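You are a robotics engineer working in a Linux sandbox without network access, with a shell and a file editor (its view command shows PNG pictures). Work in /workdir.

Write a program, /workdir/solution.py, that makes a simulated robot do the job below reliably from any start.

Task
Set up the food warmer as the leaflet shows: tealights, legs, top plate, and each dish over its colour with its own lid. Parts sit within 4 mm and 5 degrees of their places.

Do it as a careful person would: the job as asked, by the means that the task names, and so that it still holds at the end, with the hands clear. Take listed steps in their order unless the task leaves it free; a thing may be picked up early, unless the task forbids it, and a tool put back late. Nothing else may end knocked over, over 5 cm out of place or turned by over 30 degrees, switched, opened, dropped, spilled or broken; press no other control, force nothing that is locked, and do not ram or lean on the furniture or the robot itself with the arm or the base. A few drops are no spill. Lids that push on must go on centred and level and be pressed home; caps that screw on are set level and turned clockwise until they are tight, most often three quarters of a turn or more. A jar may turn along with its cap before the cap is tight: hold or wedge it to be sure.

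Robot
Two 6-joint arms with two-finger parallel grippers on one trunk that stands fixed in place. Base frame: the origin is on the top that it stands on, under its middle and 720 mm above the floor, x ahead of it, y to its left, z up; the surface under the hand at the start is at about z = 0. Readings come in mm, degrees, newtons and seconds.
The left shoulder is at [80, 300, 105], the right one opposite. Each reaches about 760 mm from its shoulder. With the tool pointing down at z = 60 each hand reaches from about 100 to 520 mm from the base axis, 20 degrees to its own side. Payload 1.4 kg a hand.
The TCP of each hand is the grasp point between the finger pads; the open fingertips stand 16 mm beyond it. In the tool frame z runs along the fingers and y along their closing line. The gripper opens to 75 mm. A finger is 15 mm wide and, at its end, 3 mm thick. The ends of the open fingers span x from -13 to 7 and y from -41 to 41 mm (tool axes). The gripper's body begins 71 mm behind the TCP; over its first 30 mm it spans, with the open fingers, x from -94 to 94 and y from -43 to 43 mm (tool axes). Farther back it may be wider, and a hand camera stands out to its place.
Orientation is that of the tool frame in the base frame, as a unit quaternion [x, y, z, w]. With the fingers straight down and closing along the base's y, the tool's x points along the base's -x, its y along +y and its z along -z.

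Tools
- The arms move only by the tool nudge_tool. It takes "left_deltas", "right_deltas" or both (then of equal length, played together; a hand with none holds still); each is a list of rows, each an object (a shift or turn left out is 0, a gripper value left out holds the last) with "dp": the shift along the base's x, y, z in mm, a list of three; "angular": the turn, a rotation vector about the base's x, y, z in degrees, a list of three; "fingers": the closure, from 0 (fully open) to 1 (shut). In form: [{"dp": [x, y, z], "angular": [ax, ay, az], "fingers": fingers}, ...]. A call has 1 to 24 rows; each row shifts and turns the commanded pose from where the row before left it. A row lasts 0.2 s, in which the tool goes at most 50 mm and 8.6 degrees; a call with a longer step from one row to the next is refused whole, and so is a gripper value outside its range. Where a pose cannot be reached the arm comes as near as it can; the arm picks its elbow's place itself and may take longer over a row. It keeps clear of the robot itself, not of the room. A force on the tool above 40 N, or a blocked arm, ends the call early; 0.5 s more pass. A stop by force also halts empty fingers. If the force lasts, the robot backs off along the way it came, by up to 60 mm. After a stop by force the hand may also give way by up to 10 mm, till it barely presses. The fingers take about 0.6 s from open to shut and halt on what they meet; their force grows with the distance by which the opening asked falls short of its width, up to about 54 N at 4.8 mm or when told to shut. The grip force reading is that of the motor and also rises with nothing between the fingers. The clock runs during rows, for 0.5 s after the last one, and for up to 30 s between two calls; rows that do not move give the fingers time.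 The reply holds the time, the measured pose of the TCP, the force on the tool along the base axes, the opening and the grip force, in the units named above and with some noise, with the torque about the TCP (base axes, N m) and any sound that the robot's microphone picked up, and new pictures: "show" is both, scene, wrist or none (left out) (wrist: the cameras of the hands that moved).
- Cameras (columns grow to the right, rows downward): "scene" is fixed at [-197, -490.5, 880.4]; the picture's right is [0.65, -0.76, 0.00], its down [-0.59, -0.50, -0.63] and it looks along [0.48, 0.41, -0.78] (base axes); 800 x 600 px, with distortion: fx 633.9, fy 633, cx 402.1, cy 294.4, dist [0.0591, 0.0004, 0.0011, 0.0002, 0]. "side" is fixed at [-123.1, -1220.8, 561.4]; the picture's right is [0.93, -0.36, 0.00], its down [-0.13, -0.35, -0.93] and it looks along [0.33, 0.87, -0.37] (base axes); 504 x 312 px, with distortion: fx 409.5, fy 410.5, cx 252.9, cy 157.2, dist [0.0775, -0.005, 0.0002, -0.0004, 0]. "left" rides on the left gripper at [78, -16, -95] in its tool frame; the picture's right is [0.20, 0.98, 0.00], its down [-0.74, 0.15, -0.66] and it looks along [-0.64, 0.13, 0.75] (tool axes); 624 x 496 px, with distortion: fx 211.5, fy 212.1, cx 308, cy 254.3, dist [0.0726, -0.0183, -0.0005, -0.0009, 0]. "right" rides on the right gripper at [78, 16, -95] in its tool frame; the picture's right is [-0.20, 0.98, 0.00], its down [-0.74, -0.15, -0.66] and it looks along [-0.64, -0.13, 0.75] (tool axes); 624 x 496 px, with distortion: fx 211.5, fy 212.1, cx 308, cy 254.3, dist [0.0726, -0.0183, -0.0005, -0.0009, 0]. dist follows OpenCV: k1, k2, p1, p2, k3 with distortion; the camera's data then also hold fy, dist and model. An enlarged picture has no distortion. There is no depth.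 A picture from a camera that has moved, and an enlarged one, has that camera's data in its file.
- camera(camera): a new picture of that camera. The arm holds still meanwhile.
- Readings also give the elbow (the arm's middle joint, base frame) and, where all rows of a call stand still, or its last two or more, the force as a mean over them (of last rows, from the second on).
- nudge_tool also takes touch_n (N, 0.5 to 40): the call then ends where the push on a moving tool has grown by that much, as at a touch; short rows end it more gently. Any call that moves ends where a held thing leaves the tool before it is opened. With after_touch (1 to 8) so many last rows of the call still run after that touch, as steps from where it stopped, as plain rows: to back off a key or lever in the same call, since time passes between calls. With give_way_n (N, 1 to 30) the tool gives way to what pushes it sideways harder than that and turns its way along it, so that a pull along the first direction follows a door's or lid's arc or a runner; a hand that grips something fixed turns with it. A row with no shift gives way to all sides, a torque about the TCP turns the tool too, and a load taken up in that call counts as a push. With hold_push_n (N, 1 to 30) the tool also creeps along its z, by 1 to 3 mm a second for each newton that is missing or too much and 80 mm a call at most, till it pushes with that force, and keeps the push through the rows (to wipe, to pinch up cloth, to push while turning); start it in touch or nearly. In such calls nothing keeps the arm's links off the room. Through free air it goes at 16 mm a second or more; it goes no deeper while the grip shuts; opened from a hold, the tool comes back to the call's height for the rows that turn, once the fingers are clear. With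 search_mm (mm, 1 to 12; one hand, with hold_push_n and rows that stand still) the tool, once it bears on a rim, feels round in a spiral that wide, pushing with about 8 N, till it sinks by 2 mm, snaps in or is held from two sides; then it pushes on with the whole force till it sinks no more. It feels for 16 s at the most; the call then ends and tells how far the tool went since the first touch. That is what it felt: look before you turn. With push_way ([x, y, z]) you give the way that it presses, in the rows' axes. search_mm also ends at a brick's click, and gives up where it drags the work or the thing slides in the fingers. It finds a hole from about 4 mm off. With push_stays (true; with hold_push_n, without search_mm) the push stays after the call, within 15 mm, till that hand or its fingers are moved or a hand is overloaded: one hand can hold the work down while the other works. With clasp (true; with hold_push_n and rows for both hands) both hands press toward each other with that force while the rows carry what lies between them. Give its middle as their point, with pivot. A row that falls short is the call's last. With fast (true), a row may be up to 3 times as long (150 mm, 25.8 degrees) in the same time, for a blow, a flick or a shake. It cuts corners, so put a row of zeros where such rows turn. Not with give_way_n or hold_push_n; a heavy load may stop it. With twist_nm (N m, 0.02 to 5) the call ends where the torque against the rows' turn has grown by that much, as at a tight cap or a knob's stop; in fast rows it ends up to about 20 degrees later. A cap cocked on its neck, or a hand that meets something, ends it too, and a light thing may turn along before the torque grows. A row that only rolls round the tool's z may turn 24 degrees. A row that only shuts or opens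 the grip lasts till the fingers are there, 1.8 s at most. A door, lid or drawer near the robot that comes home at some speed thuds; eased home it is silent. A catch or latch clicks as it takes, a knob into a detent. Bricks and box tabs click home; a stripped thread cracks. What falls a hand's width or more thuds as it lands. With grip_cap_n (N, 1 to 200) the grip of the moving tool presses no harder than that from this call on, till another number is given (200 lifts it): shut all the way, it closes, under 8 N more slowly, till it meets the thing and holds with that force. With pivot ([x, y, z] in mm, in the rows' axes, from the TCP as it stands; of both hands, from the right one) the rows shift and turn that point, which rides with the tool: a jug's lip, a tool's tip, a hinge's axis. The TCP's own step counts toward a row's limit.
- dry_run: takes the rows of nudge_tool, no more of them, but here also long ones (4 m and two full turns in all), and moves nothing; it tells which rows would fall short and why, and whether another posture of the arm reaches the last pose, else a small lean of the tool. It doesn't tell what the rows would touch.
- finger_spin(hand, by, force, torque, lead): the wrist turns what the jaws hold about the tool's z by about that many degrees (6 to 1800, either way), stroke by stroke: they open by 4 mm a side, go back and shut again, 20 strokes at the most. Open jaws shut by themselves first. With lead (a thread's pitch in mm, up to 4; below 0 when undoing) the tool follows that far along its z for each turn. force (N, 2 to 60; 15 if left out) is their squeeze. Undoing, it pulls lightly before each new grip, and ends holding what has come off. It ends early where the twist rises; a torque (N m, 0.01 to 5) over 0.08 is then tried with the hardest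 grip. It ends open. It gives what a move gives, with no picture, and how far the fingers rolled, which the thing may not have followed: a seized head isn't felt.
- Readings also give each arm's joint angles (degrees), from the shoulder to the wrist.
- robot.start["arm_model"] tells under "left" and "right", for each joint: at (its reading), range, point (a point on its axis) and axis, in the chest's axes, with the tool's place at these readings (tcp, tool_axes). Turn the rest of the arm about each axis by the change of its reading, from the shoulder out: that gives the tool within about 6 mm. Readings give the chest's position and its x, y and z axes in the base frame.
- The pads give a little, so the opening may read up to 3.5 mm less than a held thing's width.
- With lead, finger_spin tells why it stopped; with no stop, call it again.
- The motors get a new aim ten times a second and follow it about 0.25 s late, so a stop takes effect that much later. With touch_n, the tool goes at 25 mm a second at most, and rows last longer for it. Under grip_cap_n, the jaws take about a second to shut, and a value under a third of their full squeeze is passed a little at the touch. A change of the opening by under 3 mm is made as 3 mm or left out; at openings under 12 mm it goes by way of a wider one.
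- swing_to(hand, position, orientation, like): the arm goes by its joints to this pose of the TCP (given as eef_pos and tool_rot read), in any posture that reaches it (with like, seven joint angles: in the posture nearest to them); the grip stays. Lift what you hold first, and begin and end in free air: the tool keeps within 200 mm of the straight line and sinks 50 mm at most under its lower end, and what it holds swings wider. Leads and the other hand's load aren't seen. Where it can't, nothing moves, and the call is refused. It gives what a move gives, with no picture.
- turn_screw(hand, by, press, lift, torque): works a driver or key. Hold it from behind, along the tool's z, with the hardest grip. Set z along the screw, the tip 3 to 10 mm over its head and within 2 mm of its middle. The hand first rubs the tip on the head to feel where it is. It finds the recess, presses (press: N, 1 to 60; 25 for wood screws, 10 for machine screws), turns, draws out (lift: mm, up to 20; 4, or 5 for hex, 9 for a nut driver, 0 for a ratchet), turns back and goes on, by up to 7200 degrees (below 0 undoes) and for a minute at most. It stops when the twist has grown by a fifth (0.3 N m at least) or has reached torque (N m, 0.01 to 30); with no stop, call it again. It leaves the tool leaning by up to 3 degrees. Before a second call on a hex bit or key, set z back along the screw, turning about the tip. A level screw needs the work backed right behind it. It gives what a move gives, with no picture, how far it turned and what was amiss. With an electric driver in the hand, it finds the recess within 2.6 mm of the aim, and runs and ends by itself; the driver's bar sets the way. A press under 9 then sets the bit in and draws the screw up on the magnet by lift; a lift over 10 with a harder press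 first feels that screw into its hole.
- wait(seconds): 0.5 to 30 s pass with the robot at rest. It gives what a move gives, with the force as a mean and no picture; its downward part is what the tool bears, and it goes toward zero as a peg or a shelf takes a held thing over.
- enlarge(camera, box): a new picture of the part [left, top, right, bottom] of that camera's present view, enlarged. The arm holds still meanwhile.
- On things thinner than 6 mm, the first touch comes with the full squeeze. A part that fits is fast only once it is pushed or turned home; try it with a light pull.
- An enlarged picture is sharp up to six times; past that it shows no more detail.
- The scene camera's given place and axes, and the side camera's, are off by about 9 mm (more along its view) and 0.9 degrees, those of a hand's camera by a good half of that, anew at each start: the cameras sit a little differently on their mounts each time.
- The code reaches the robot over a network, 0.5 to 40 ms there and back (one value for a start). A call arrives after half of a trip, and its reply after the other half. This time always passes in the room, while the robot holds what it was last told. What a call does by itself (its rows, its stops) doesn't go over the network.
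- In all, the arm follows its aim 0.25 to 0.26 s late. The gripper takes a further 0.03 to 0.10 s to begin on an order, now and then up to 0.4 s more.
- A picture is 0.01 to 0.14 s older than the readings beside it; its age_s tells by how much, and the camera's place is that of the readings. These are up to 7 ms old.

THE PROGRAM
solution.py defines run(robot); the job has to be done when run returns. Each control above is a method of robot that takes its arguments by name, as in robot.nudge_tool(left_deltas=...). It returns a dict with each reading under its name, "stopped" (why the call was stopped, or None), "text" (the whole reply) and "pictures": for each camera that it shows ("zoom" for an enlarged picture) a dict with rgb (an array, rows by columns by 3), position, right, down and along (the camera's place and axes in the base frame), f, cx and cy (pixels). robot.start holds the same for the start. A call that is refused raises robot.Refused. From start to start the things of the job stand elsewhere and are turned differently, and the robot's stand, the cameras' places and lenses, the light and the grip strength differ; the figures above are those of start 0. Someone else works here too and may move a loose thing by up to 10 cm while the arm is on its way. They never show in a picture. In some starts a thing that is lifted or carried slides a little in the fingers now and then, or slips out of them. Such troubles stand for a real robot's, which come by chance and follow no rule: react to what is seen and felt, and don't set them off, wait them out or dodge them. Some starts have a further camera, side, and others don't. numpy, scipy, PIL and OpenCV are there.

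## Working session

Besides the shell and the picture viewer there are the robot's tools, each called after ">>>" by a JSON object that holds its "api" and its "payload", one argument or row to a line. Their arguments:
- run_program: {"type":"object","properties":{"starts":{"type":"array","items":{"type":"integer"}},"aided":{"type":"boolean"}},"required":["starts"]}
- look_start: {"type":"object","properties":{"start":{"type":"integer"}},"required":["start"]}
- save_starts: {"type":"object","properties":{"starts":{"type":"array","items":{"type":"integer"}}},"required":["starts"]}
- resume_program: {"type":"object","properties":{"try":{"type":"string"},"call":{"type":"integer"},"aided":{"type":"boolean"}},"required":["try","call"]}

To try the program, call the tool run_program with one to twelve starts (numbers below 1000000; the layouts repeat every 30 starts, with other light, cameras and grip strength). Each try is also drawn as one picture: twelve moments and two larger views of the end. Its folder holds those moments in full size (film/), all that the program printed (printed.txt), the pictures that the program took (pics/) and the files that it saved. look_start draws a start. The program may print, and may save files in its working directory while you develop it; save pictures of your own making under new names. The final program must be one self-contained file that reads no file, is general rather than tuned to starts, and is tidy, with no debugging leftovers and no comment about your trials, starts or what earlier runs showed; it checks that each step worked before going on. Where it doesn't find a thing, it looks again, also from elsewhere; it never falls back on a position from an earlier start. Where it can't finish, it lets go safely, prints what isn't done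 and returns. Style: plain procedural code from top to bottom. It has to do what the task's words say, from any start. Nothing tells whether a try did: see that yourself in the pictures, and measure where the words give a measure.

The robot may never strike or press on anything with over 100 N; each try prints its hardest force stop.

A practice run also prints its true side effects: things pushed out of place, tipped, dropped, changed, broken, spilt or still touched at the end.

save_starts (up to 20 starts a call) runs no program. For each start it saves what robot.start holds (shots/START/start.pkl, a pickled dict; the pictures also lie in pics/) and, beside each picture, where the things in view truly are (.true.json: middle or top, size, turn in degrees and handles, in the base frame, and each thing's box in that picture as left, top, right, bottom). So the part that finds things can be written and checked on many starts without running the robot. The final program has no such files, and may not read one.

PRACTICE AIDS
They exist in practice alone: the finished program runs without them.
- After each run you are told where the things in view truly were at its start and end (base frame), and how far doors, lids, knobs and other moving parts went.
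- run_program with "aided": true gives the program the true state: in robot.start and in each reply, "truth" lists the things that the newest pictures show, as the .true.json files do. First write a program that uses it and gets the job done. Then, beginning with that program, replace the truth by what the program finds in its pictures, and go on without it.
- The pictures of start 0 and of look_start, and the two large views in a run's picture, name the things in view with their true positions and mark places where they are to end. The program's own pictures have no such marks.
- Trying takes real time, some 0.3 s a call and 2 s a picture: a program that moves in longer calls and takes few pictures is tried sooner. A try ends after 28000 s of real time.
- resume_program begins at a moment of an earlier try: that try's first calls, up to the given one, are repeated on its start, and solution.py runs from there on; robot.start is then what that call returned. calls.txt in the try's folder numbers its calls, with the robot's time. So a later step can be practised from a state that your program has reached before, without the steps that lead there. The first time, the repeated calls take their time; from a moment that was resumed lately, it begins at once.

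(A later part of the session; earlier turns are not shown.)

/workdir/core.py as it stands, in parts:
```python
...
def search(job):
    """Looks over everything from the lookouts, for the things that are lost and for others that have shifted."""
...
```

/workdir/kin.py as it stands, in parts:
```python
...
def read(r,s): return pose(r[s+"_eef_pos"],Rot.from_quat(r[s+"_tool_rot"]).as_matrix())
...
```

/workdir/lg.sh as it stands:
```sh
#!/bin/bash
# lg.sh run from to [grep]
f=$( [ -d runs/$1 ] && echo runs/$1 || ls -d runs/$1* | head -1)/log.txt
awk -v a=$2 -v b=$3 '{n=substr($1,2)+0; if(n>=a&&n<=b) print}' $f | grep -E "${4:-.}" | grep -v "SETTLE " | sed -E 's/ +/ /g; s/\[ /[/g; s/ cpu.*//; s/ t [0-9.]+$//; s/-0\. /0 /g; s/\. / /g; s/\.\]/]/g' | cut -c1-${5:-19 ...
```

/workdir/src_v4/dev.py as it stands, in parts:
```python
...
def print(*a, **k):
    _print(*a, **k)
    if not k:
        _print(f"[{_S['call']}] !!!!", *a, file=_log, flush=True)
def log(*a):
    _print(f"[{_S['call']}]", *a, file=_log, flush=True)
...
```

```bash
cd /workdir && ./lg.sh 022_start39 494 507 . 230; echo; ./lg.sh 022_start37 520 528 . 230; ./lg.sh 022_start37 548 563 . 230; echo;  ./lg.sh 022_start32 21 48 . 230
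```

```text
[494] .r n3 cmd [0 0 0 0 0 0] got [0 0 0 0 0 0] at [204.4 -417.4 161.3] F [-1.2 -0.2 0 ] op 26.7 g 0.1
[495] .r n24 cmd [132.1 195.6 4.8 -3.2 -2.3 57.4] got [131.4 194 4.3 -3.3 -2.1 56.9] at [335.8 -223.4 165.6] F [-1.7 -1.4 -1 ] op 26.7 g 0.1
[496] .r n23 cmd [-141.8 275.9 -67.2 -5.2 -2.6 54.7] got [-140.1 276.6 -65.2 -3.6 -1 55 ] at [195.7 53.2 100.4] F [0.1 -1.5 0 ] op 26.7 g 0.1
[497] .r n5 cmd [-1.2 1 -29.1 -0.1 -0.2 0.3] got [-0.6 0.3 -29.7 -0.3 0 0.1] at [195.1 53.5 70.7] F [-1.9 -5.5 -1.1] op 26.7 g 0.1
[498] locate cam change [-0.1 -0.3 -0.3 -0.3 -0.1 -0.2] board:63/0.90 plate:36/0.78 greendish:100/0.83 leg1:15/0.94
[498] look green dish [230.3 60.9 8 ] yaw -24.2 tilt 0.0 change [0.6 0.6 0 0 0 0 ] TRUE [219.0, 58.0] foot 8.0 yaw -129.0 tilt 0
[499] .r n2 cmd [0.1 0.8 -5.5 0.4 0 0.2] got [-0.8 1.2 -6.6 0.4 0 0.3] at [194.3 54.7 64.1] F [1.1 0.6 -0.5] op 26.7 g 0.1
[499] settled [0.3 0.3 1.8 0.2 -0.2 0 ]
[500] .r n3 cmd [0.3 0.3 -10.3 0.2 -0.2 0 ] got [0.4 -0.4 -11.5 0 -0.3 -0.1] at [194.7 54.3 52.6] F [-1.3 -3.4 -0.8] op 26.7 g 0.0
[500] settled [-0.1 0.7 1.2 0.1 0.1 0.1]
[501] .r n3 cmd [0 0 0 0 0 0] got [-0.3 0.3 1.5 0 -0.2 0.3] at [194.4 54.6 54.1] F [2.5 5 2.1] op 11.0 g 24.6
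[502] .r n5 cmd [-0.3 0.4 21.5 0 -0.2 0.3] got [-1 0.1 16.1 -0.2 0.3 0.1] at [193.4 54.7 70.2] F [0.5 -1.8 -2.1] op 10.6 g 26.6
[503] locate cam change [-0.4 -0.1 0.3 0 0 -0.1] board:63/0.98 plate:33/0.81 leg1:14/1.00
[503] refit green dish slack 1.3/1.6 support 0.64 change [-6.2 3.2 -5.1 1.7 4.8 0.9]
[503] refit green dish slack 2.3/2.0 support 0.87 change [-1.6 3.5 0.6 0.4 2.8 1.6]
[503] refit green dish slack 3.5/2.8 support 0.87 change [-2 3.6 -9.1 0.7 3.2 1.3]
[503] look green dish [226.7 64.3 15.1] yaw 73.8 tilt 3.6 change [-2.3 3.5 -8.8 0.6 3.3 1.2] TRUE [217.0, 61.0] foot 9.0 yaw -124.0 tilt 4
[503] PUT_DOWN green dish seat [254.8 -285.9 66.9] yaw 0.9 tilt 0.0
[504] .r n24 cmd [70.3 -190.3 106.6 0.9 0.6 -3.7] got [50.7 -83 138.4 9.5 -5.5 -1 ] at [244.1 -28.3 208.6] F [0.1 1.9 -1 ] op 0.0 g 16.4
[504] STOP/TEXT stopped in row 14 (right hand): the held thing left the tool; the commanded pose is now the measured one ['stopped in row 14 (right hand): the held thing left the tool; the commanded pose is now the measured one']
[505] wait 27.4 0.0 []
[505] !!!! Setback: the green dish slipped out of the right hand.
[505] MOVE_ON green dish
[505] SEARCH ['green dish']
[506] .r n24 cmd [65.7 -262.8 -26.9 1.2 11.5 -62.1] got [66.1 -262.5 -27.1 -0.7 10.3 -62 ] at [310 -290.5 181.3] F [2.3 0.2 0.5] op 0.0 g 16.9
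[507] .r n19 cmd [-106.8 -126.8 -22 5.3 2.8 -48.6] got [-106 -127.2 -22.3 4.8 3 -48.8] at [204 -417.7 159 ] F [-0.4 -0.7 0.1] op 0.0 g 16.2

[520] .r n2 cmd [-0.2 1.5 -4.4 0.1 -0.8 0 ] got [0.6 1.8 -3 0.2 -0.8 -0.1] at [183.8 83.7 68.4] F [0.5 0.6 -0.3] op 26.9 g 0.1
[520] settled [-0.7 0.5 1.6 0 -0.1 0.1]
[521] .r n3 cmd [-0.7 0.5 -10.4 0 -0.1 0.1] got [-0.5 0.6 -8.5 0.1 0 0.2] at [183.3 84.3 59.9] F [-0.5 0 -0.2] op 26.9 g 0.1
[522] .r n2 cmd [-0.2 -0.1 -1.9 0 0 0 ] got [-0.2 0 -2.1 0 0 0 ] at [183.1 84.3 57.8] F [1.4 0.1 0 ] op 26.9 g 0.0
[522] settled [0 -0.1 0.2 -0.1 0 -0.1]
[523] .r n3 cmd [0 0 0 0 0 0] got [0.6 -0.5 -1 -0.2 0 0 ] at [183.7 83.8 56.8] F [0.3 1.4 1.1] op 13.3 g 26.8
[524] .r n5 cmd [0.6 -0.5 19 -0.2 0 0 ] got [0.8 -0.5 13.8 -0.3 0 0 ] at [184.5 83.3 70.6] F [-1.7 -8 -3 ] op 12.9 g 26.5
[525] locate cam change [0.2 0.2 -0.1 0 0 0 ] board:52/0.92 plate:24/0.76
[525] refit yellow dish slack 1.3/1.6 support 0.91 change [0.5 2.8 0.6 -0.3 -0.6 2.2]
[525] look yellow dish [230.9 63.3 22.6] yaw 73.9 tilt 0.8 change [0.8 3 0.7 -0.3 -0.6 2.2] TRUE [224.0, 64.0] foot 21.0 yaw -102.0 tilt 1
[525] PUT_DOWN yellow dish seat [245.3 -191.4 67 ] yaw -0.6 tilt 0.0
[526] .r n24 cmd [33.2 -220.8 92.9 0.7 1.8 -12.7] got [0.3 -2.8 111.9 12.4 -4.3 0 ] at [184.8 80.5 182.5] F [-0.1 -1.4 -0.9] op 0.0 g 45.6
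[526] STOP/TEXT stopped in row 5 (right hand): the held thing left the tool; the commanded pose is now the measured one ['stopped in row 5 (right hand): the held thing left the tool; the commanded pose is now the measured one']
[527] wait 26.9 0.0 []
[527] !!!! Setback: the yellow dish slipped out of the right hand.
[527] MOVE_ON yellow dish
[527] SEARCH ['yellow dish']
[528] .r n24 cmd [160 -285 -10.4 -0.9 8.2 -52.8] got [160.4 -283.6 -11 -2 7 -52.6] at [345.2 -203.1 171.5] F [1.4 0.6 1.4] op 0.0 g 45.5
[549] .r n21 cmd [210.8 44.5 -5.5 11 -9.7 -24.8] got [210.4 44.7 -5.7 11.1 -9.9 -24.4] at [367.2 -75.1 153.3] F [0.5 0.8 1.4] op 0.0 g 45.4
[550] locate cam change [-0.6 -1.6 1.3 -0.1 -0.9 0 ] [-1.3 -1.8 0.5 -0.1 -0.5 0 ] board:776/0.82 base:290/0.98 plate:784/0.75 reddish:237/0.94 greendish:200/0.94 redlid:58/0.88 yellowlid:117/0.78 greenlid:85/0.93 leg1:32/0.74 leg2
[550] FOUND? yellow dish True [178.8 86.1 8 ] yaw 0.0 tilt 0.0 TRUE [172.0, 86.0] foot 8.0 yaw -96.0 tilt 0
[550] MOVE_ON yellow dish
[550] PICK yellow dish right at [215 65.2 53.9] lean 7 roll -7
[551] .r n3 cmd [0 0 0 0 0 0] got [-0.1 0.2 0 -0.1 0 0 ] at [367.1 -74.9 153.3] F [0.3 0 -0.8] op 26.9 g 0.1
[552] .r n19 cmd [-157.3 149.2 -74.7 -6.2 15.6 26.1] got [-155.8 148.6 -73.8 -6 15.8 25.6] at [211.3 73.7 79.5] F [-0.9 -1.6 -0.2] op 26.9 g 0.1
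[553] .r n2 cmd [-1.4 0.4 -6.8 -0.2 0.2 0.2] got [-1.4 0.4 -6.1 -0.5 0.1 0.4] at [209.9 74.1 73.4] F [-0.1 -0.7 0.2] op 26.9 g 0.1
[554] locate cam change [2.3 -1.3 -2.5 -0.1 0 0 ] board:35/1.00 plate:51/0.65 yellowdish:110/0.98 leg2:6/0.45
[554] look yellow dish [179.2 84.8 8 ] yaw 0.0 tilt 0.0 change [0.3 -1.3 0 0 0 0 ] TRUE [172.0, 86.0] foot 8.0 yaw -96.0 tilt 0
[555] .r n2 cmd [-2.8 0.1 -3.1 0.1 -0.4 0 ] got [-3 0.2 -5.9 -0.2 0 -0.1] at [206.9 74.3 67.5] F [1.6 2.1 -0.2] op 26.9 g 0.1
[555] settled [0.2 -0.1 2 0.6 -0.4 0 ]
[556] .r n3 cmd [0.2 -0.1 -9.9 0.6 -0.4 0 ] got [-0.8 0 -10.2 0.5 -0.2 0.1] at [206.1 74.3 57.3] F [1.4 1 0.2] op 26.9 g 0.2
[557] .r n2 cmd [1 -0.1 0 0 0 0 ] got [0.3 0.2 0.3 0.2 0 -0.1] at [206.4 74.5 57.6] F [0.2 -0.4 0 ] op 26.9 g 0.0
[557] settled [0.7 -0.3 0 -0.1 -0.2 0 ]
[558] .r n3 cmd [0 0 0 0 0 0] got [0.9 0.5 0.2 0.2 -0.3 0 ] at [207.3 75 57.8] F [-0.3 -0.1 -0.4] op 11.6 g 26.5
[559] .r n5 cmd [0.9 0.5 20.2 0.2 -0.3 0 ] got [0.5 -0.3 14.7 -0.3 -0.2 0 ] at [207.8 74.7 72.5] F [0.7 0.6 -2 ] op 11.6 g 26.0
[560] locate cam change [-0.3 -0.3 0 0 0.1 0.2] board:22/0.95 plate:49/0.58 leg2:4/0.40
[560] refit yellow dish slack 1.3/1.7 support 0.96 change [4 3.1 -0.4 0.5 -0.9 -3 ]
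[560] look yellow dish [183.2 87.2 22.4] yaw 57.2 tilt 1.0 change [3.3 2.9 0 0.6 -0.8 -2.8] TRUE [176.0, 88.0] foot 21.0 yaw -102.0 tilt 1
[560] PUT_DOWN yellow dish seat [245.3 -191.5 67 ] yaw -0.6 tilt 0.0
[561] .r n24 cmd [54.9 -247 93 3.2 5.3 -44.7] got [2.1 -2.6 87.2 7.5 -3.5 -0.4] at [209.9 72.1 159.7] F [-0.3 0.5 0.3] op 0.0 g 1.0
[561] STOP/TEXT stopped in row 4 (right hand): the held thing left the tool; the commanded pose is now the measured one ['stopped in row 4 (right hand): the held thing left the tool; the commanded pose is now the measured one']
[562] wait 26.9 0.0 []
[562] !!!! Setback: the yellow dish slipped out of the right hand.
[562] MOVE_ON yellow dish
[562] SEARCH ['yellow dish']
[563] .r n24 cmd [135.5 -299.5 10.4 -5.4 1.3 -50.3] got [136.1 -300.2 9.2 -5.8 1.3 -50.3] at [346 -228.1 169 ] F [5.3 0.6 2.9] op 0.0 g 0.1

[21] locate cam change [-3.9 2.1 -0.1 -0.1 0.4 -1.6] [-3.1 3 -0.5 0.2 0.1 -1.5] board:686/0.80
[21] locate cam change [-4.6 2.5 1.5 -0.3 -0.1 -2 ] [-3.2 4.2 1.1 -0.2 0 -1.7] board:556/0.85 base:511/1.00 plate:760/0.80 reddish:282/0.90 yellowdish:250/0.95 greendish:222/0.93 redlid:109/0.82 yellowlid:68/0.75 greenlid:100/0.90
[21] board [328.1 -57.2 8 ] yaw 0.2 tilt 0.0
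[21] base [238.7 -187.9 7.9] yaw 0.1 tilt 0.0
[21] plate [403.5 -187.5 20 ] yaw 0.2 tilt 0.0
[21] red dish [217.5 187.8 8 ] yaw 0.0 tilt 0.0
[21] yellow dish [342.6 208 8 ] yaw -0.0 tilt 0.0
[21] green dish [267.1 318 8 ] yaw -0.0 tilt 0.0
[21] red lid [329.1 -447.5 8 ] yaw -0.0 tilt 0.0
[21] yellow lid [442.7 -447 8 ] yaw -0.0 tilt 0.0
[21] green lid [215.3 -447.8 8 ] yaw 0.0 tilt 0.0
[21] leg 1 [437.7 341.8 8 ] yaw 90.3 tilt 0.0
[21] leg 2 [437.8 218.5 8 ] yaw -89.8 tilt 0.0
[21] tealight 1 [367 328.2 8 ] yaw 0.0 tilt 0.0
[21] tealight 2 [469.6 115.2 8 ] yaw -0.0 tilt 0.0
[21] tealight 3 [470.3 42.8 8 ] yaw 0.0 tilt 0.0
[21] errors [0.1 -0.2 -0.1 0.7 -0.2 2 -2 1.2 -0.8 0 0 0 -0.1 -0.3 0 ] mount [3.7 3.9 -7.1 0.1 -0.2 -0.2] cast [-0.4 -0.1 -0.2]
[21] errors [-0.5 0.2 -0.4 1.6 2.7 -1.3 1.7 -1.2 -0.6 0 0 0 -0.2 -0.3 0 ] mount [-0.1 3.5 -4.1 0.1 0.2 0 ] cast [0.2 0 -0.2]
[21] MOVE_ON tealight 3
[21] PICK tealight 3 left at [466.2 42.8 30.4] lean 24 roll 32
[22] .r n24 cmd [-60.7 -291.5 5.1 -3.2 8.6 -51.9] got [-59.3 -290.1 3.3 -3.5 9.2 -51.8] at [310.3 -372 154.6] F [4.5 0 3.6] op 75.1 g 0.1
[23] .r n12 cmd [-96.7 -61 2.5 1.3 4.2 -24.8] got [-95.3 -62.5 2.2 1.4 4.1 -24.8] at [215 -434.5 156.8] F [0 -0.2 0.4] op 75.1 g 0.2
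[24] .l n3 cmd [0 0 0 0 0 0] got [0 0.1 0.3 0 0 0 ] at [258 335 158.3] F [-0.4 -0.2 -1.2] op 52.2 g 0.0
[25] .l n24 cmd [170.1 -153.6 -30.8 3 -15.5 -5.3] got [169.4 -152.1 -28.8 2.8 -15.8 -5 ] at [427.4 182.9 129.5] F [0.4 0.3 -0.1] op 52.2 g 0.1
[26] .l n13 cmd [39.6 -142.3 -69.8 -1.6 -8.2 -3 ] got [40.4 -141.3 -68.2 -1.4 -8.1 -3.1] at [467.8 41.6 61.3] F [-1.3 1.1 0.2] op 52.2 g 0.1
[27] .l n3 cmd [1.7 -3.2 -7.6 0.2 -0.1 -0.3] got [2.9 -4.8 -7.1 0 -0.4 -0.1] at [470.7 36.8 54.2] F [4.4 -3.4 3 ] op 52.2 g 0.1
[28] locate cam change [-1.3 1 -2 0.4 0.3 0 ] board:33/0.33 plate:46/0.98 leg2:26/0.87 tealight2:13/1.00 tealight3:12/1.00
[28] look tealight 3 [470.2 43 8 ] yaw -0.0 tilt 0.0 change [0 0.2 0 0 0 0 ] TRUE [473.0, 40.0] foot 8.0 yaw -90.0 tilt 0
[29] .l n2 cmd [1.2 -0.8 -4 -0.5 -0.5 0 ] got [-0.2 -1 -6.3 -0.1 -0.1 -0.1] at [470.5 35.8 47.9] F [-0.3 0.3 1.5] op 52.2 g 0.0
[30] .l n2 cmd [0.2 1.8 0 0 0 0 ] got [0.5 1 -1.3 0 0 0 ] at [471 36.8 46.6] F [0.6 0.1 1 ] op 52.2 g 0.0
[31] .l n2 cmd [-0.3 0.8 3 0 0 0 ] got [-1.4 -0.7 0.5 0.1 0.1 -0.1] at [469.6 36.1 47.1] F [-4.4 3.5 -1.6] op 52.2 g 0.0
[32] .l n2 cmd [1.1 1.5 2.6 0 0 0 ] got [0.6 2.6 1.3 0.1 0 0.1] at [470.2 38.7 48.4] F [-0.1 0 -0.5] op 52.2 g 0.0
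[32] settled [0.5 -1.1 1.3 -0.4 -0.2 -0.1]
[33] .l n4 cmd [0.5 -1.1 -17.2 -0.4 -0.2 -0.1] got [2.8 -1.8 -9.5 -0.5 -0.8 -0.1] at [473 36.9 38.9] F [-0.2 0.3 0.3] op 52.2 g 0.0
[34] .l n4 cmd [2.3 -0.8 13.7 -0.2 -0.6 0 ] got [1 -0.6 9.5 -0.1 -0.1 0 ] at [474 36.3 48.4] F [7.1 -4.6 1.4] op 52.2 g 0.0
[34] !!!! Setback: something is in the hand's way.
[34] MOVE_ON tealight 3
[34] PICK tealight 3 left at [470 45.1 30.3] lean 12 roll -52
[35] .l n3 cmd [0 0 0 0 0 0] got [0 0.3 -0.4 0 0.1 0.1] at [474 36.6 48 ] F [1.2 -1.3 0.2] op 52.2 g 0.0
[36] .l n16 cmd [0.1 4.1 19.8 9.5 7 -83.6] got [1.1 4.6 22.8 10.3 6.4 -83.3] at [475.1 41.2 70.8] F [-0.3 -0.1 0.1] op 52.2 g 0.0
[37] .l n3 cmd [-1.9 -0.2 -15.7 1.9 2.1 -0.3] got [-2.3 -0.4 -16.1 2 2.2 -0.5] at [472.8 40.8 54.7] F [-0.9 0.6 0.6] op 52.2 g 0.1
[38] locate cam change [2.3 0.8 -0.3 -0.3 -0.2 0.2] board:32/0.69 base:13/1.00 plate:37/0.95 tealight2:26/0.91 tealight3:20/1.00
[38] look tealight 3 [470.1 42.8 8 ] yaw 0.0 tilt 0.0 change [-0.1 -0.3 0 0 0 0 ] TRUE [473.0, 40.0] foot 8.0 yaw -90.0 tilt 0
[39] .l n3 cmd [-2.4 -1 -6.2 0.5 0.2 -0.2] got [-0.9 -0.8 -6.1 0.3 0.5 -0.4] at [471.9 40 48.6] F [-1.7 1.5 0.3] op 52.2 g 0.1
[39] settled [-1.1 0 0.3 0.1 -0.4 0.3]
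[40] .l n5 cmd [-1.1 0 -18.2 0.1 -0.4 0.3] got [-2.8 -1.2 -20.8 0.3 -0.1 0.3] at [469.1 38.8 27.8] F [3.9 -2.3 1.1] op 52.2 g 0.0
[41] .l n2 cmd [1.7 1.2 2.6 0 0 0 ] got [1.2 0.9 2.5 -0.1 -0.1 0.1] at [470.3 39.7 30.3] F [-1.3 0.4 -0.7] op 52.2 g 0.0
[41] settled [0.5 0.3 0.1 -0.1 -0.2 0 ]
[42] .l n3 cmd [0 0 0 0 0 0] got [1.1 -0.6 2.6 0.2 -0.2 -0.1] at [471.4 39.1 32.9] F [1 -0.5 0.8] op 36.6 g 12.7
[43] .l n5 cmd [1.1 -0.6 22.6 0.2 -0.2 -0.1] got [-0.3 1 23.6 -0.1 -0.1 0 ] at [471.1 40.1 56.5] F [-2.2 2.2 -1 ] op 36.6 g 11.9
[44] locate cam change [-0.3 -0.8 0 -0.1 0 0 ] board:28/0.75 base:10/0.90 plate:29/0.94 tealight2:25/0.97
[44] refit tealight 3 slack 0.7/1.2 support 0.74 change [1.1 -1.4 1 -0.9 -0.5 0 ]
[44] refit tealight 3 slack 2.0/1.4 support 0.27 change [0.4 1.8 -1.4 1 -0.1 0 ]
[44] refit tealight 3 slack 3.0/1.5 support 0.88 change [1.1 -0.7 1.8 -0.3 -1 -0.3]
[44] look tealight 3 [470.6 42.1 33.4] yaw -84.5 tilt 1.2 change [0.7 -1.6 1.8 -0.3 -1 -0.3] TRUE [473.0, 40.0] foot 34.0 yaw -90.0 tilt 0
[44] PUT_DOWN tealight 3 spot [270 60 8] yaw 90.0 tilt 0.0
[45] .l n24 cmd [-200.8 17.7 8.6 -0.4 1.1 36.5] got [-198.6 17.5 4 -0.1 1.4 36.5] at [272.5 57.6 60.5] F [2.2 -0.9 0.4] op 36.6 g 11.3
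[46] .l n3 cmd [-2 -0.8 -9 -0.1 -0.2 0 ] got [-3.7 -0.7 -7.6 -0.1 0 0 ] at [268.8 56.9 52.9] F [1.7 -0.9 0.3] op 36.6 g 11.6
[47] locate cam change [0.6 1.2 0.5 0.1 -0.1 0 ] board:64/1.00 base:97/1.00 plate:13/0.70 reddish:45/0.94 yellowdish:46/0.76 greenlid:10/0.35 leg2:7/0.93 tealight2:5/1.00
[47] refit tealight 3 slack 0.7/1.2 support 1.00 change [-0.6 0.3 -0.2 0.2 0.9 0.1]
[47] look tealight 3 [267.7 61.7 30 ] yaw -48.1 tilt 1.2 change [-0.4 1.6 0.6 0.5 0.9 0 ] TRUE [271.0, 59.0] foot 30.0 yaw -57.0 tilt 1
[48] .l n2 cmd [0.1 -1.4 -2.6 -0.5 -0.9 0 ] got [0.3 -0.2 -3.2 -0.3 -0.8 -0.1] at [269.1 56.7 49.7] F [0.6 -0.9 -1.3] op 36.6 g 10.9
```

View /workdir/runs/022_start39/film.png

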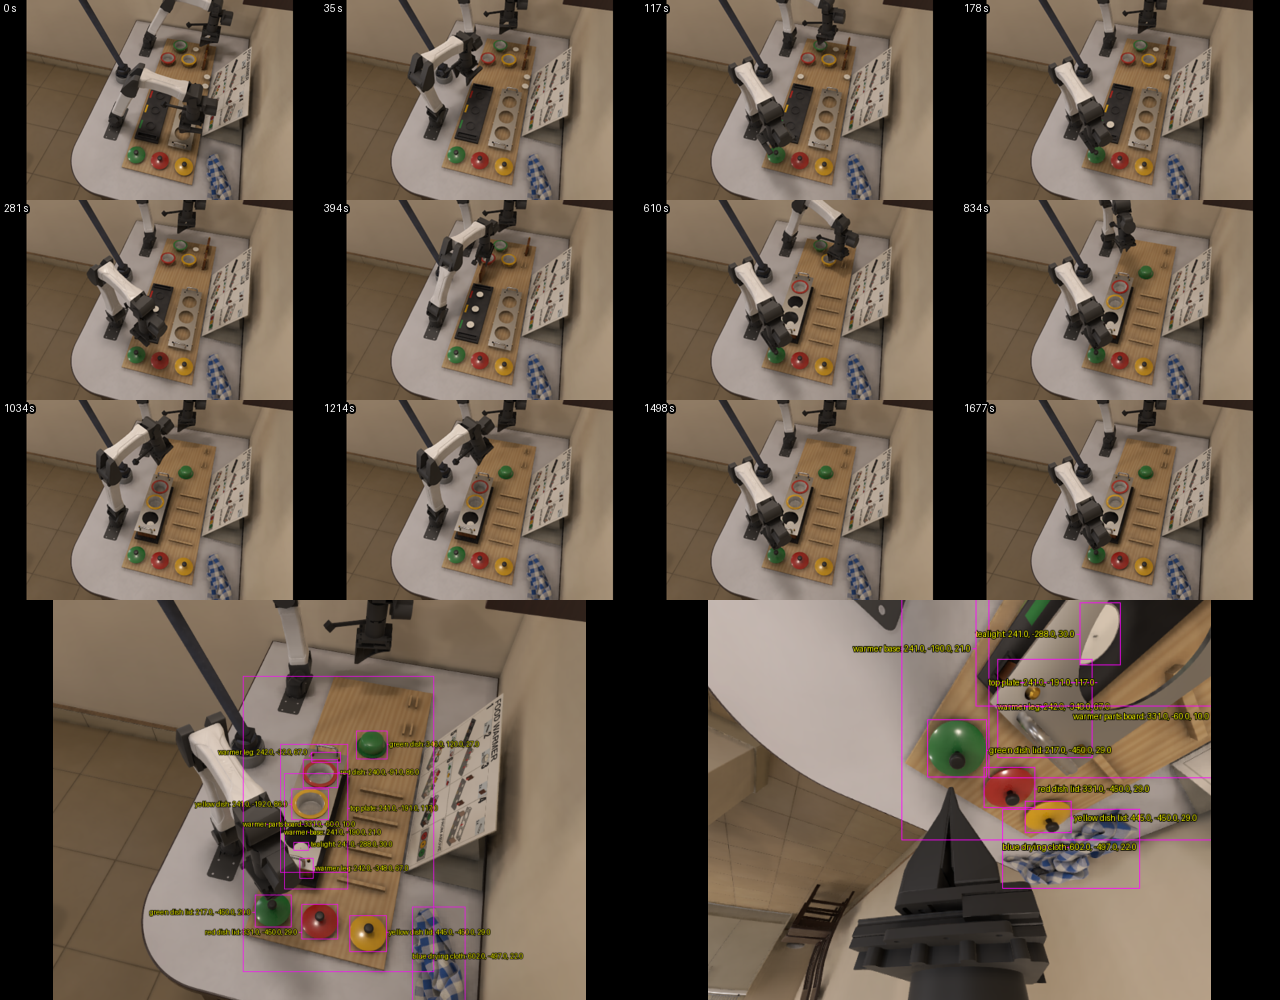

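```bash
cd /workdir && cat > t31.py <<'EOF'
import re,glob,os,numpy as np
for d in sorted(glob.glob('runs/0[0-2]*')):
    if not os.path.exists(d+'/log.txt') or '018' in d: continue
    out=[];held=None;last=''
    L=open(d+'/log.txt').read().split('\n')
    for i,l in enumerate(L):
        m=re.match(r'\[(\d+)\] (PICK|LET_GO|PUT_DOWN) (.*?) (left|right|seat|spot|\[)',l)
        if m: state=m.group(2);held=m.group(3) if state!='LET_GO' else None
        m=re.match(r'\[(\d+)\] +look (.*?) \[(.*?)\] yaw .*change \[(.*?)\] TRUE \[.*foot (\S+) yaw \S+ tilt (\d+)',l)
        if m and m.group(2)==held:
            p=np.array(m.group(3).split(),float);c=np.array(m.group(4).split(),float);foot=float(m.group(5))
            exp=p[2]-c[2]
            if foot-exp<-4.5: out.append(f'{m.group(1)}:{held} slid {foot-exp:.0f} (seen {c[2]:.0f}) tilt {m.group(6)} at z{exp:.0f}')
        if 'left the tool' in l and 'STOP' in l:
            z=re.search(r'at \[(.*?)\]',L[i-1]).group(1).split()[2];out.append(f"{l.split(']')[0][1:]}:{held} OUT {l.split('stopped in ')[1][:7]} z{z}")
        elif 'slipped out' in l and not (out and 'OUT' in out[-1]): out.append(l[:60])
    if out: print(d[5:],' | '.join(out)[:600])
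EOF
python3 t31.py
```

```text
007_start0 84:tealight 2 slid -7 (seen -5) tilt 1 at z33 | 111:tealight 1 slid -5 (seen -4) tilt 1 at z33 | 223:leg 2 slid -5 (seen -3) tilt 1 at z40
013_start0 157:tealight 1 slid -9 (seen -5) tilt 10 at z40 | 176:tealight 1 slid -5 (seen 0) tilt 8 at z26 | 187:tealight 1 slid -5 (seen 0) tilt 8 at z42 | 190:tealight 1 slid -6 (seen 0) tilt 11 at z38 | 202:tealight 1 slid -6 (seen 0) tilt 10 at z27 | 207:tealight 1 slid -7 (seen -1) tilt 10 at z45 | 210:tealight 1 slid -6 (seen -0) tilt 10 at z39 | 224:tealight 1 slid -7 (seen 0) tilt 9 at z28 | 230:tealight 1 slid -7 (seen -0) tilt 9 at z44 | 233:tealight 1 slid -8 (seen 0) tilt 13 at z39 | 246:tealight 1 slid -6 (seen 0) tilt 11 at z27 | 253:tealight 1 slid -6 (seen -0) tilt 10 at z44 | 256:tealigh
013_start2 73:tealight 2 slid -5 (seen -0) tilt 11 at z37 | 158:tealight 1 slid -7 (seen -4) tilt 11 at z37
014_start0 113:tealight 3 slid -6 (seen -0) tilt 11 at z28 | 118:tealight 3 slid -6 (seen -1) tilt 12 at z45 | 121:tealight 3 slid -6 (seen -0) tilt 11 at z38 | 131:tealight 3 slid -8 (seen -2) tilt 12 at z36 | 134:tealight 3 slid -5 (seen -0) tilt 11 at z37 | 220:tealight 1 slid -9 (seen -5) tilt 10 at z38 | 341:plate OUT row 8 ( z156. | 344:plate slid -81 (seen -29) tilt 20 at z115
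014_start2 71:tealight 2 slid -5 (seen -0) tilt 11 at z38 | 88:tealight 2 slid -7 (seen -0) tilt 9 at z28 | 95:tealight 2 slid -5 (seen -1) tilt 8 at z45 | 98:tealight 2 slid -6 (seen -0) tilt 11 at z39 | 169:tealight 3 slid -7 (seen -0) tilt 9 at z28 | 174:tealight 3 slid -7 (seen -0) tilt 9 at z45 | 177:tealight 3 slid -7 (seen -1) tilt 11 at z39 | 206:tealight 1 slid -7 (seen -3) tilt 11 at z40 | 422:yellow dish slid -10 (seen -5) tilt 6 at z22 | 444:yellow dish slid -10 (seen -4) tilt 7 at z23
015_start2 82:tealight 3 slid -5 (seen 0) tilt 11 at z38 | 144:tealight 2 slid -5 (seen 0) tilt 9 at z37 | 220:tealight 1 slid -6 (seen -2) tilt 11 at z40 | 313:leg 1 slid -6 (seen -2) tilt 1 at z42 | 609:yellow lid slid -13 (seen -12) tilt 0 at z26
015_start3 69:tealight 3 slid -5 (seen -0) tilt 10 at z37 | 166:tealight 1 slid -6 (seen -2) tilt 11 at z37
016_start1 45:tealight 2 slid -13 (seen -7) tilt 9 at z20 | 205:tealight 1 slid -9 (seen -6) tilt 10 at z38 | 265:leg 2 slid -5 (seen -0) tilt 3 at z43 | 568:green dish OUT row 12  z176.7 | 682:green dish slid -8 (seen -3) tilt 2 at z18 | 685:green dish slid -6 (seen -1) tilt 2 at z14
016_start10 166:tealight 1 slid -10 (seen -6) tilt 10 at z39
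016_start11 190:tealight 1 slid -9 (seen -5) tilt 10 at z38 | 285:leg 1 slid -5 (seen -3) tilt 1 at z44
016_start13 169:tealight 1 slid -7 (seen -2) tilt 11 at z39
016_start4 192:tealight 1 slid -9 (seen -5) tilt 11 at z37
016_start5 178:tealight 1 slid -9 (seen -5) tilt 11 at z38
016_start6 176:tealight 1 slid -12 (seen -8) tilt 10 at z39 | 277:leg 1 slid -6 (seen -4) tilt 1 at z19 | 515:green dish slid -5 (seen -3) tilt 1 at z19
016_start7 185:tealight 1 slid -10 (seen -7) tilt 10 at z39
016_start8 74:tealight 3 slid -5 (seen 1) tilt 12 at z37 | 173:tealight 1 slid -10 (seen -6) tilt 10 at z40
017_start14 38:tealight 3 slid -6 (seen -1) tilt 4 at z21 | 198:tealight 1 slid -8 (seen -4) tilt 10 at z39 | 224:tealight 1 slid -5 (seen -2) tilt 0 at z27 | 302:leg 2 slid -8 (seen -3) tilt 2 at z44 | 350:plate slid -5 (seen -0) tilt 1 at z119 | 546:green dish OUT row 4 ( z180.5
017_start15 182:tealight 1 slid -7 (seen -4) tilt 10 at z39
017_start16 182:tealight 1 slid -8 (seen -5) tilt 11 at z37 | 245:leg 1 slid -22 (seen 3) tilt 79 at z42 | 253:leg 1 slid -16 (seen -2) tilt 89 at z24 | 259:leg 1 slid -12 (seen -1) tilt 91 at z20
017_start17 93:tealight 3 slid -5 (seen -0) tilt 11 at z36 | 193:tealight 1 slid -8 (seen -5) tilt 10 at z38 | 332:plate slid -7 (seen -2) tilt 1 at z119 | 715:plate OUT row 4 ( z122.
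020_start16 155:tealight 2 slid -5 (seen -0) tilt 7 at z26 | 164:tealight 2 slid -5 (seen -0) tilt 12 at z39 | 194:tealight 1 slid -10 (seen -5) tilt 12 at z38
020_start17 136:tealight 2 slid -5 (seen -0) tilt 11 at z37 | 172:tealight 1 slid -10 (seen -5) tilt 10 at z40 | 352:red dish OUT row 4 ( z148.2 | 513:green dish slid -23 (seen -10) tilt 12 at z25 | 615:green lid OUT row 5 ( z174.2
020_start18 181:tealight 1 slid -8 (seen -3) tilt 10 at z40
020_start19 171:tealight 1 slid -7 (seen -2) tilt 12 at z40
020_start20 179:tealight 1 slid -6 (seen -2) tilt 11 at z40
020_start21 119:tealight 3 slid -8 (seen -6) tilt 0 at z22 | 123:tealight 3 slid -6 (seen -1) tilt 4 at z24 | 192:tealight 1 slid -9 (seen -5) tilt 11 at z40 | 251:leg 1 slid -6 (seen -1) tilt 3 at z43 | 287:leg 2 slid -5 (seen -3) tilt 0 at z24 | 354:plate slid -5 (seen -1) tilt 1 at z119
020_start22 149:tealight 3 slid -5 (seen 0) tilt 12 at z38 | 183:tealight 1 slid -10 (seen -6) tilt 11 at z39
020_start23 174:tealight 1 slid -9 (seen -5) tilt 11 at z40
020_start24 177:tealight 1 slid -11 (seen -7) tilt 9 at z39 | 266:leg 2 slid -7 (seen -4) tilt 2 at z43 | 306:plate slid -6 (seen -0) tilt 1 at z119
020_start25 180:tealight 1 slid -9 (seen -5) tilt 10 at z40 | 274:leg 1 slid -12 (seen -4) tilt 3 at z42 | 277:leg 1 slid -5 (seen -0) tilt 1 at z39 | 293:leg 1 slid -7 (seen -0) tilt 3 at z43 | 298:leg 1 slid -5 (seen 1) tilt 2 at z23 | 308:leg 1 slid -7 (seen -0) tilt 2 at z17 | 318:leg 1 slid -7 (seen -0) tilt 2 at z16 | 329:leg 1 slid -5 (seen -0) tilt 1 at z18 | 341:leg 1 slid -5 (seen 0) tilt 1 at z22 | 345:leg 1 slid -6 (seen -0) tilt 1 at z19 | 359:leg 1 slid -5 (seen -0) tilt 1 at z19 | 370:leg 1 slid -6 (seen -0) tilt 1 at z18 | 381:leg 1 slid -6 (seen -0) tilt 2 at z19 | 419:leg 1 slid -5 (seen
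020_start26 169:tealight 1 slid -7 (seen -4) tilt 10 at z39 | 196:leg 2 slid -13 (seen -6) tilt 0 at z23 | 200:leg 2 slid -18 (seen -12) tilt 3 at z26 | 279:leg 1 slid -5 (seen -3) tilt 2 at z38
020_start27 170:tealight 1 slid -7 (seen -4) tilt 11 at z40 | 477:green dish slid -5 (seen -3) tilt 3 at z22
022_start30 185:tealight 1 slid -10 (seen -5) tilt 11 at z40 | 221:tealight 1 slid -5 (seen -0) tilt 11 at z39 | 321:leg 2 slid -6 (seen -3) tilt 1 at z44
022_start31 189:tealight 2 slid -5 (seen -0) tilt 10 at z39 | 220:tealight 1 slid -8 (seen -5) tilt 10 at z40
022_start32 187:tealight 1 slid -6 (seen -2) tilt 11 at z39
022_start33 178:tealight 1 slid -7 (seen -3) tilt 11 at z39
022_start34 196:tealight 1 slid -10 (seen -5) tilt 10 at z38
022_start35 183:tealight 1 slid -9 (seen -4) tilt 10 at z40 | 491:green dish slid -6 (seen -1) tilt 4 at z29
022_start36 183:tealight 1 slid -13 (seen -8) tilt 10 at z39 | 186:tealight 1 slid -5 (seen -1) tilt 10 at z36 | 221:leg 2 slid -5 (seen -8) tilt 1 at z29 | 286:leg 1 slid -6 (seen -5) tilt 1 at z41
022_start37 114:tealight 3 slid -6 (seen -0) tilt 11 at z40 | 142:tealight 3 slid -6 (seen -0) tilt 12 at z39 | 243:tealight 1 slid -11 (seen -6) tilt 10 at z39 | 344:leg 2 slid -5 (seen -3) tilt 1 at z31 | 526:yellow dish OUT row 5 ( z182.5 | 561:yellow dish OUT row 4 ( z159.7
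022_start38 197:tealight 1 slid -10 (seen -5) tilt 11 at z40 | 296:leg 1 slid -5 (seen -3) tilt 2 at z44
022_start39 185:tealight 1 slid -7 (seen -3) tilt 11 at z41 | 503:green dish slid -15 (seen -9) tilt 4 at z24 | 504:green dish OUT row 14  z208.6
022_start41 175:tealight 1 slid -9 (seen -5) tilt 10 at z41 | 271:leg 1 slid -5 (seen -3) tilt 1 at z39
```

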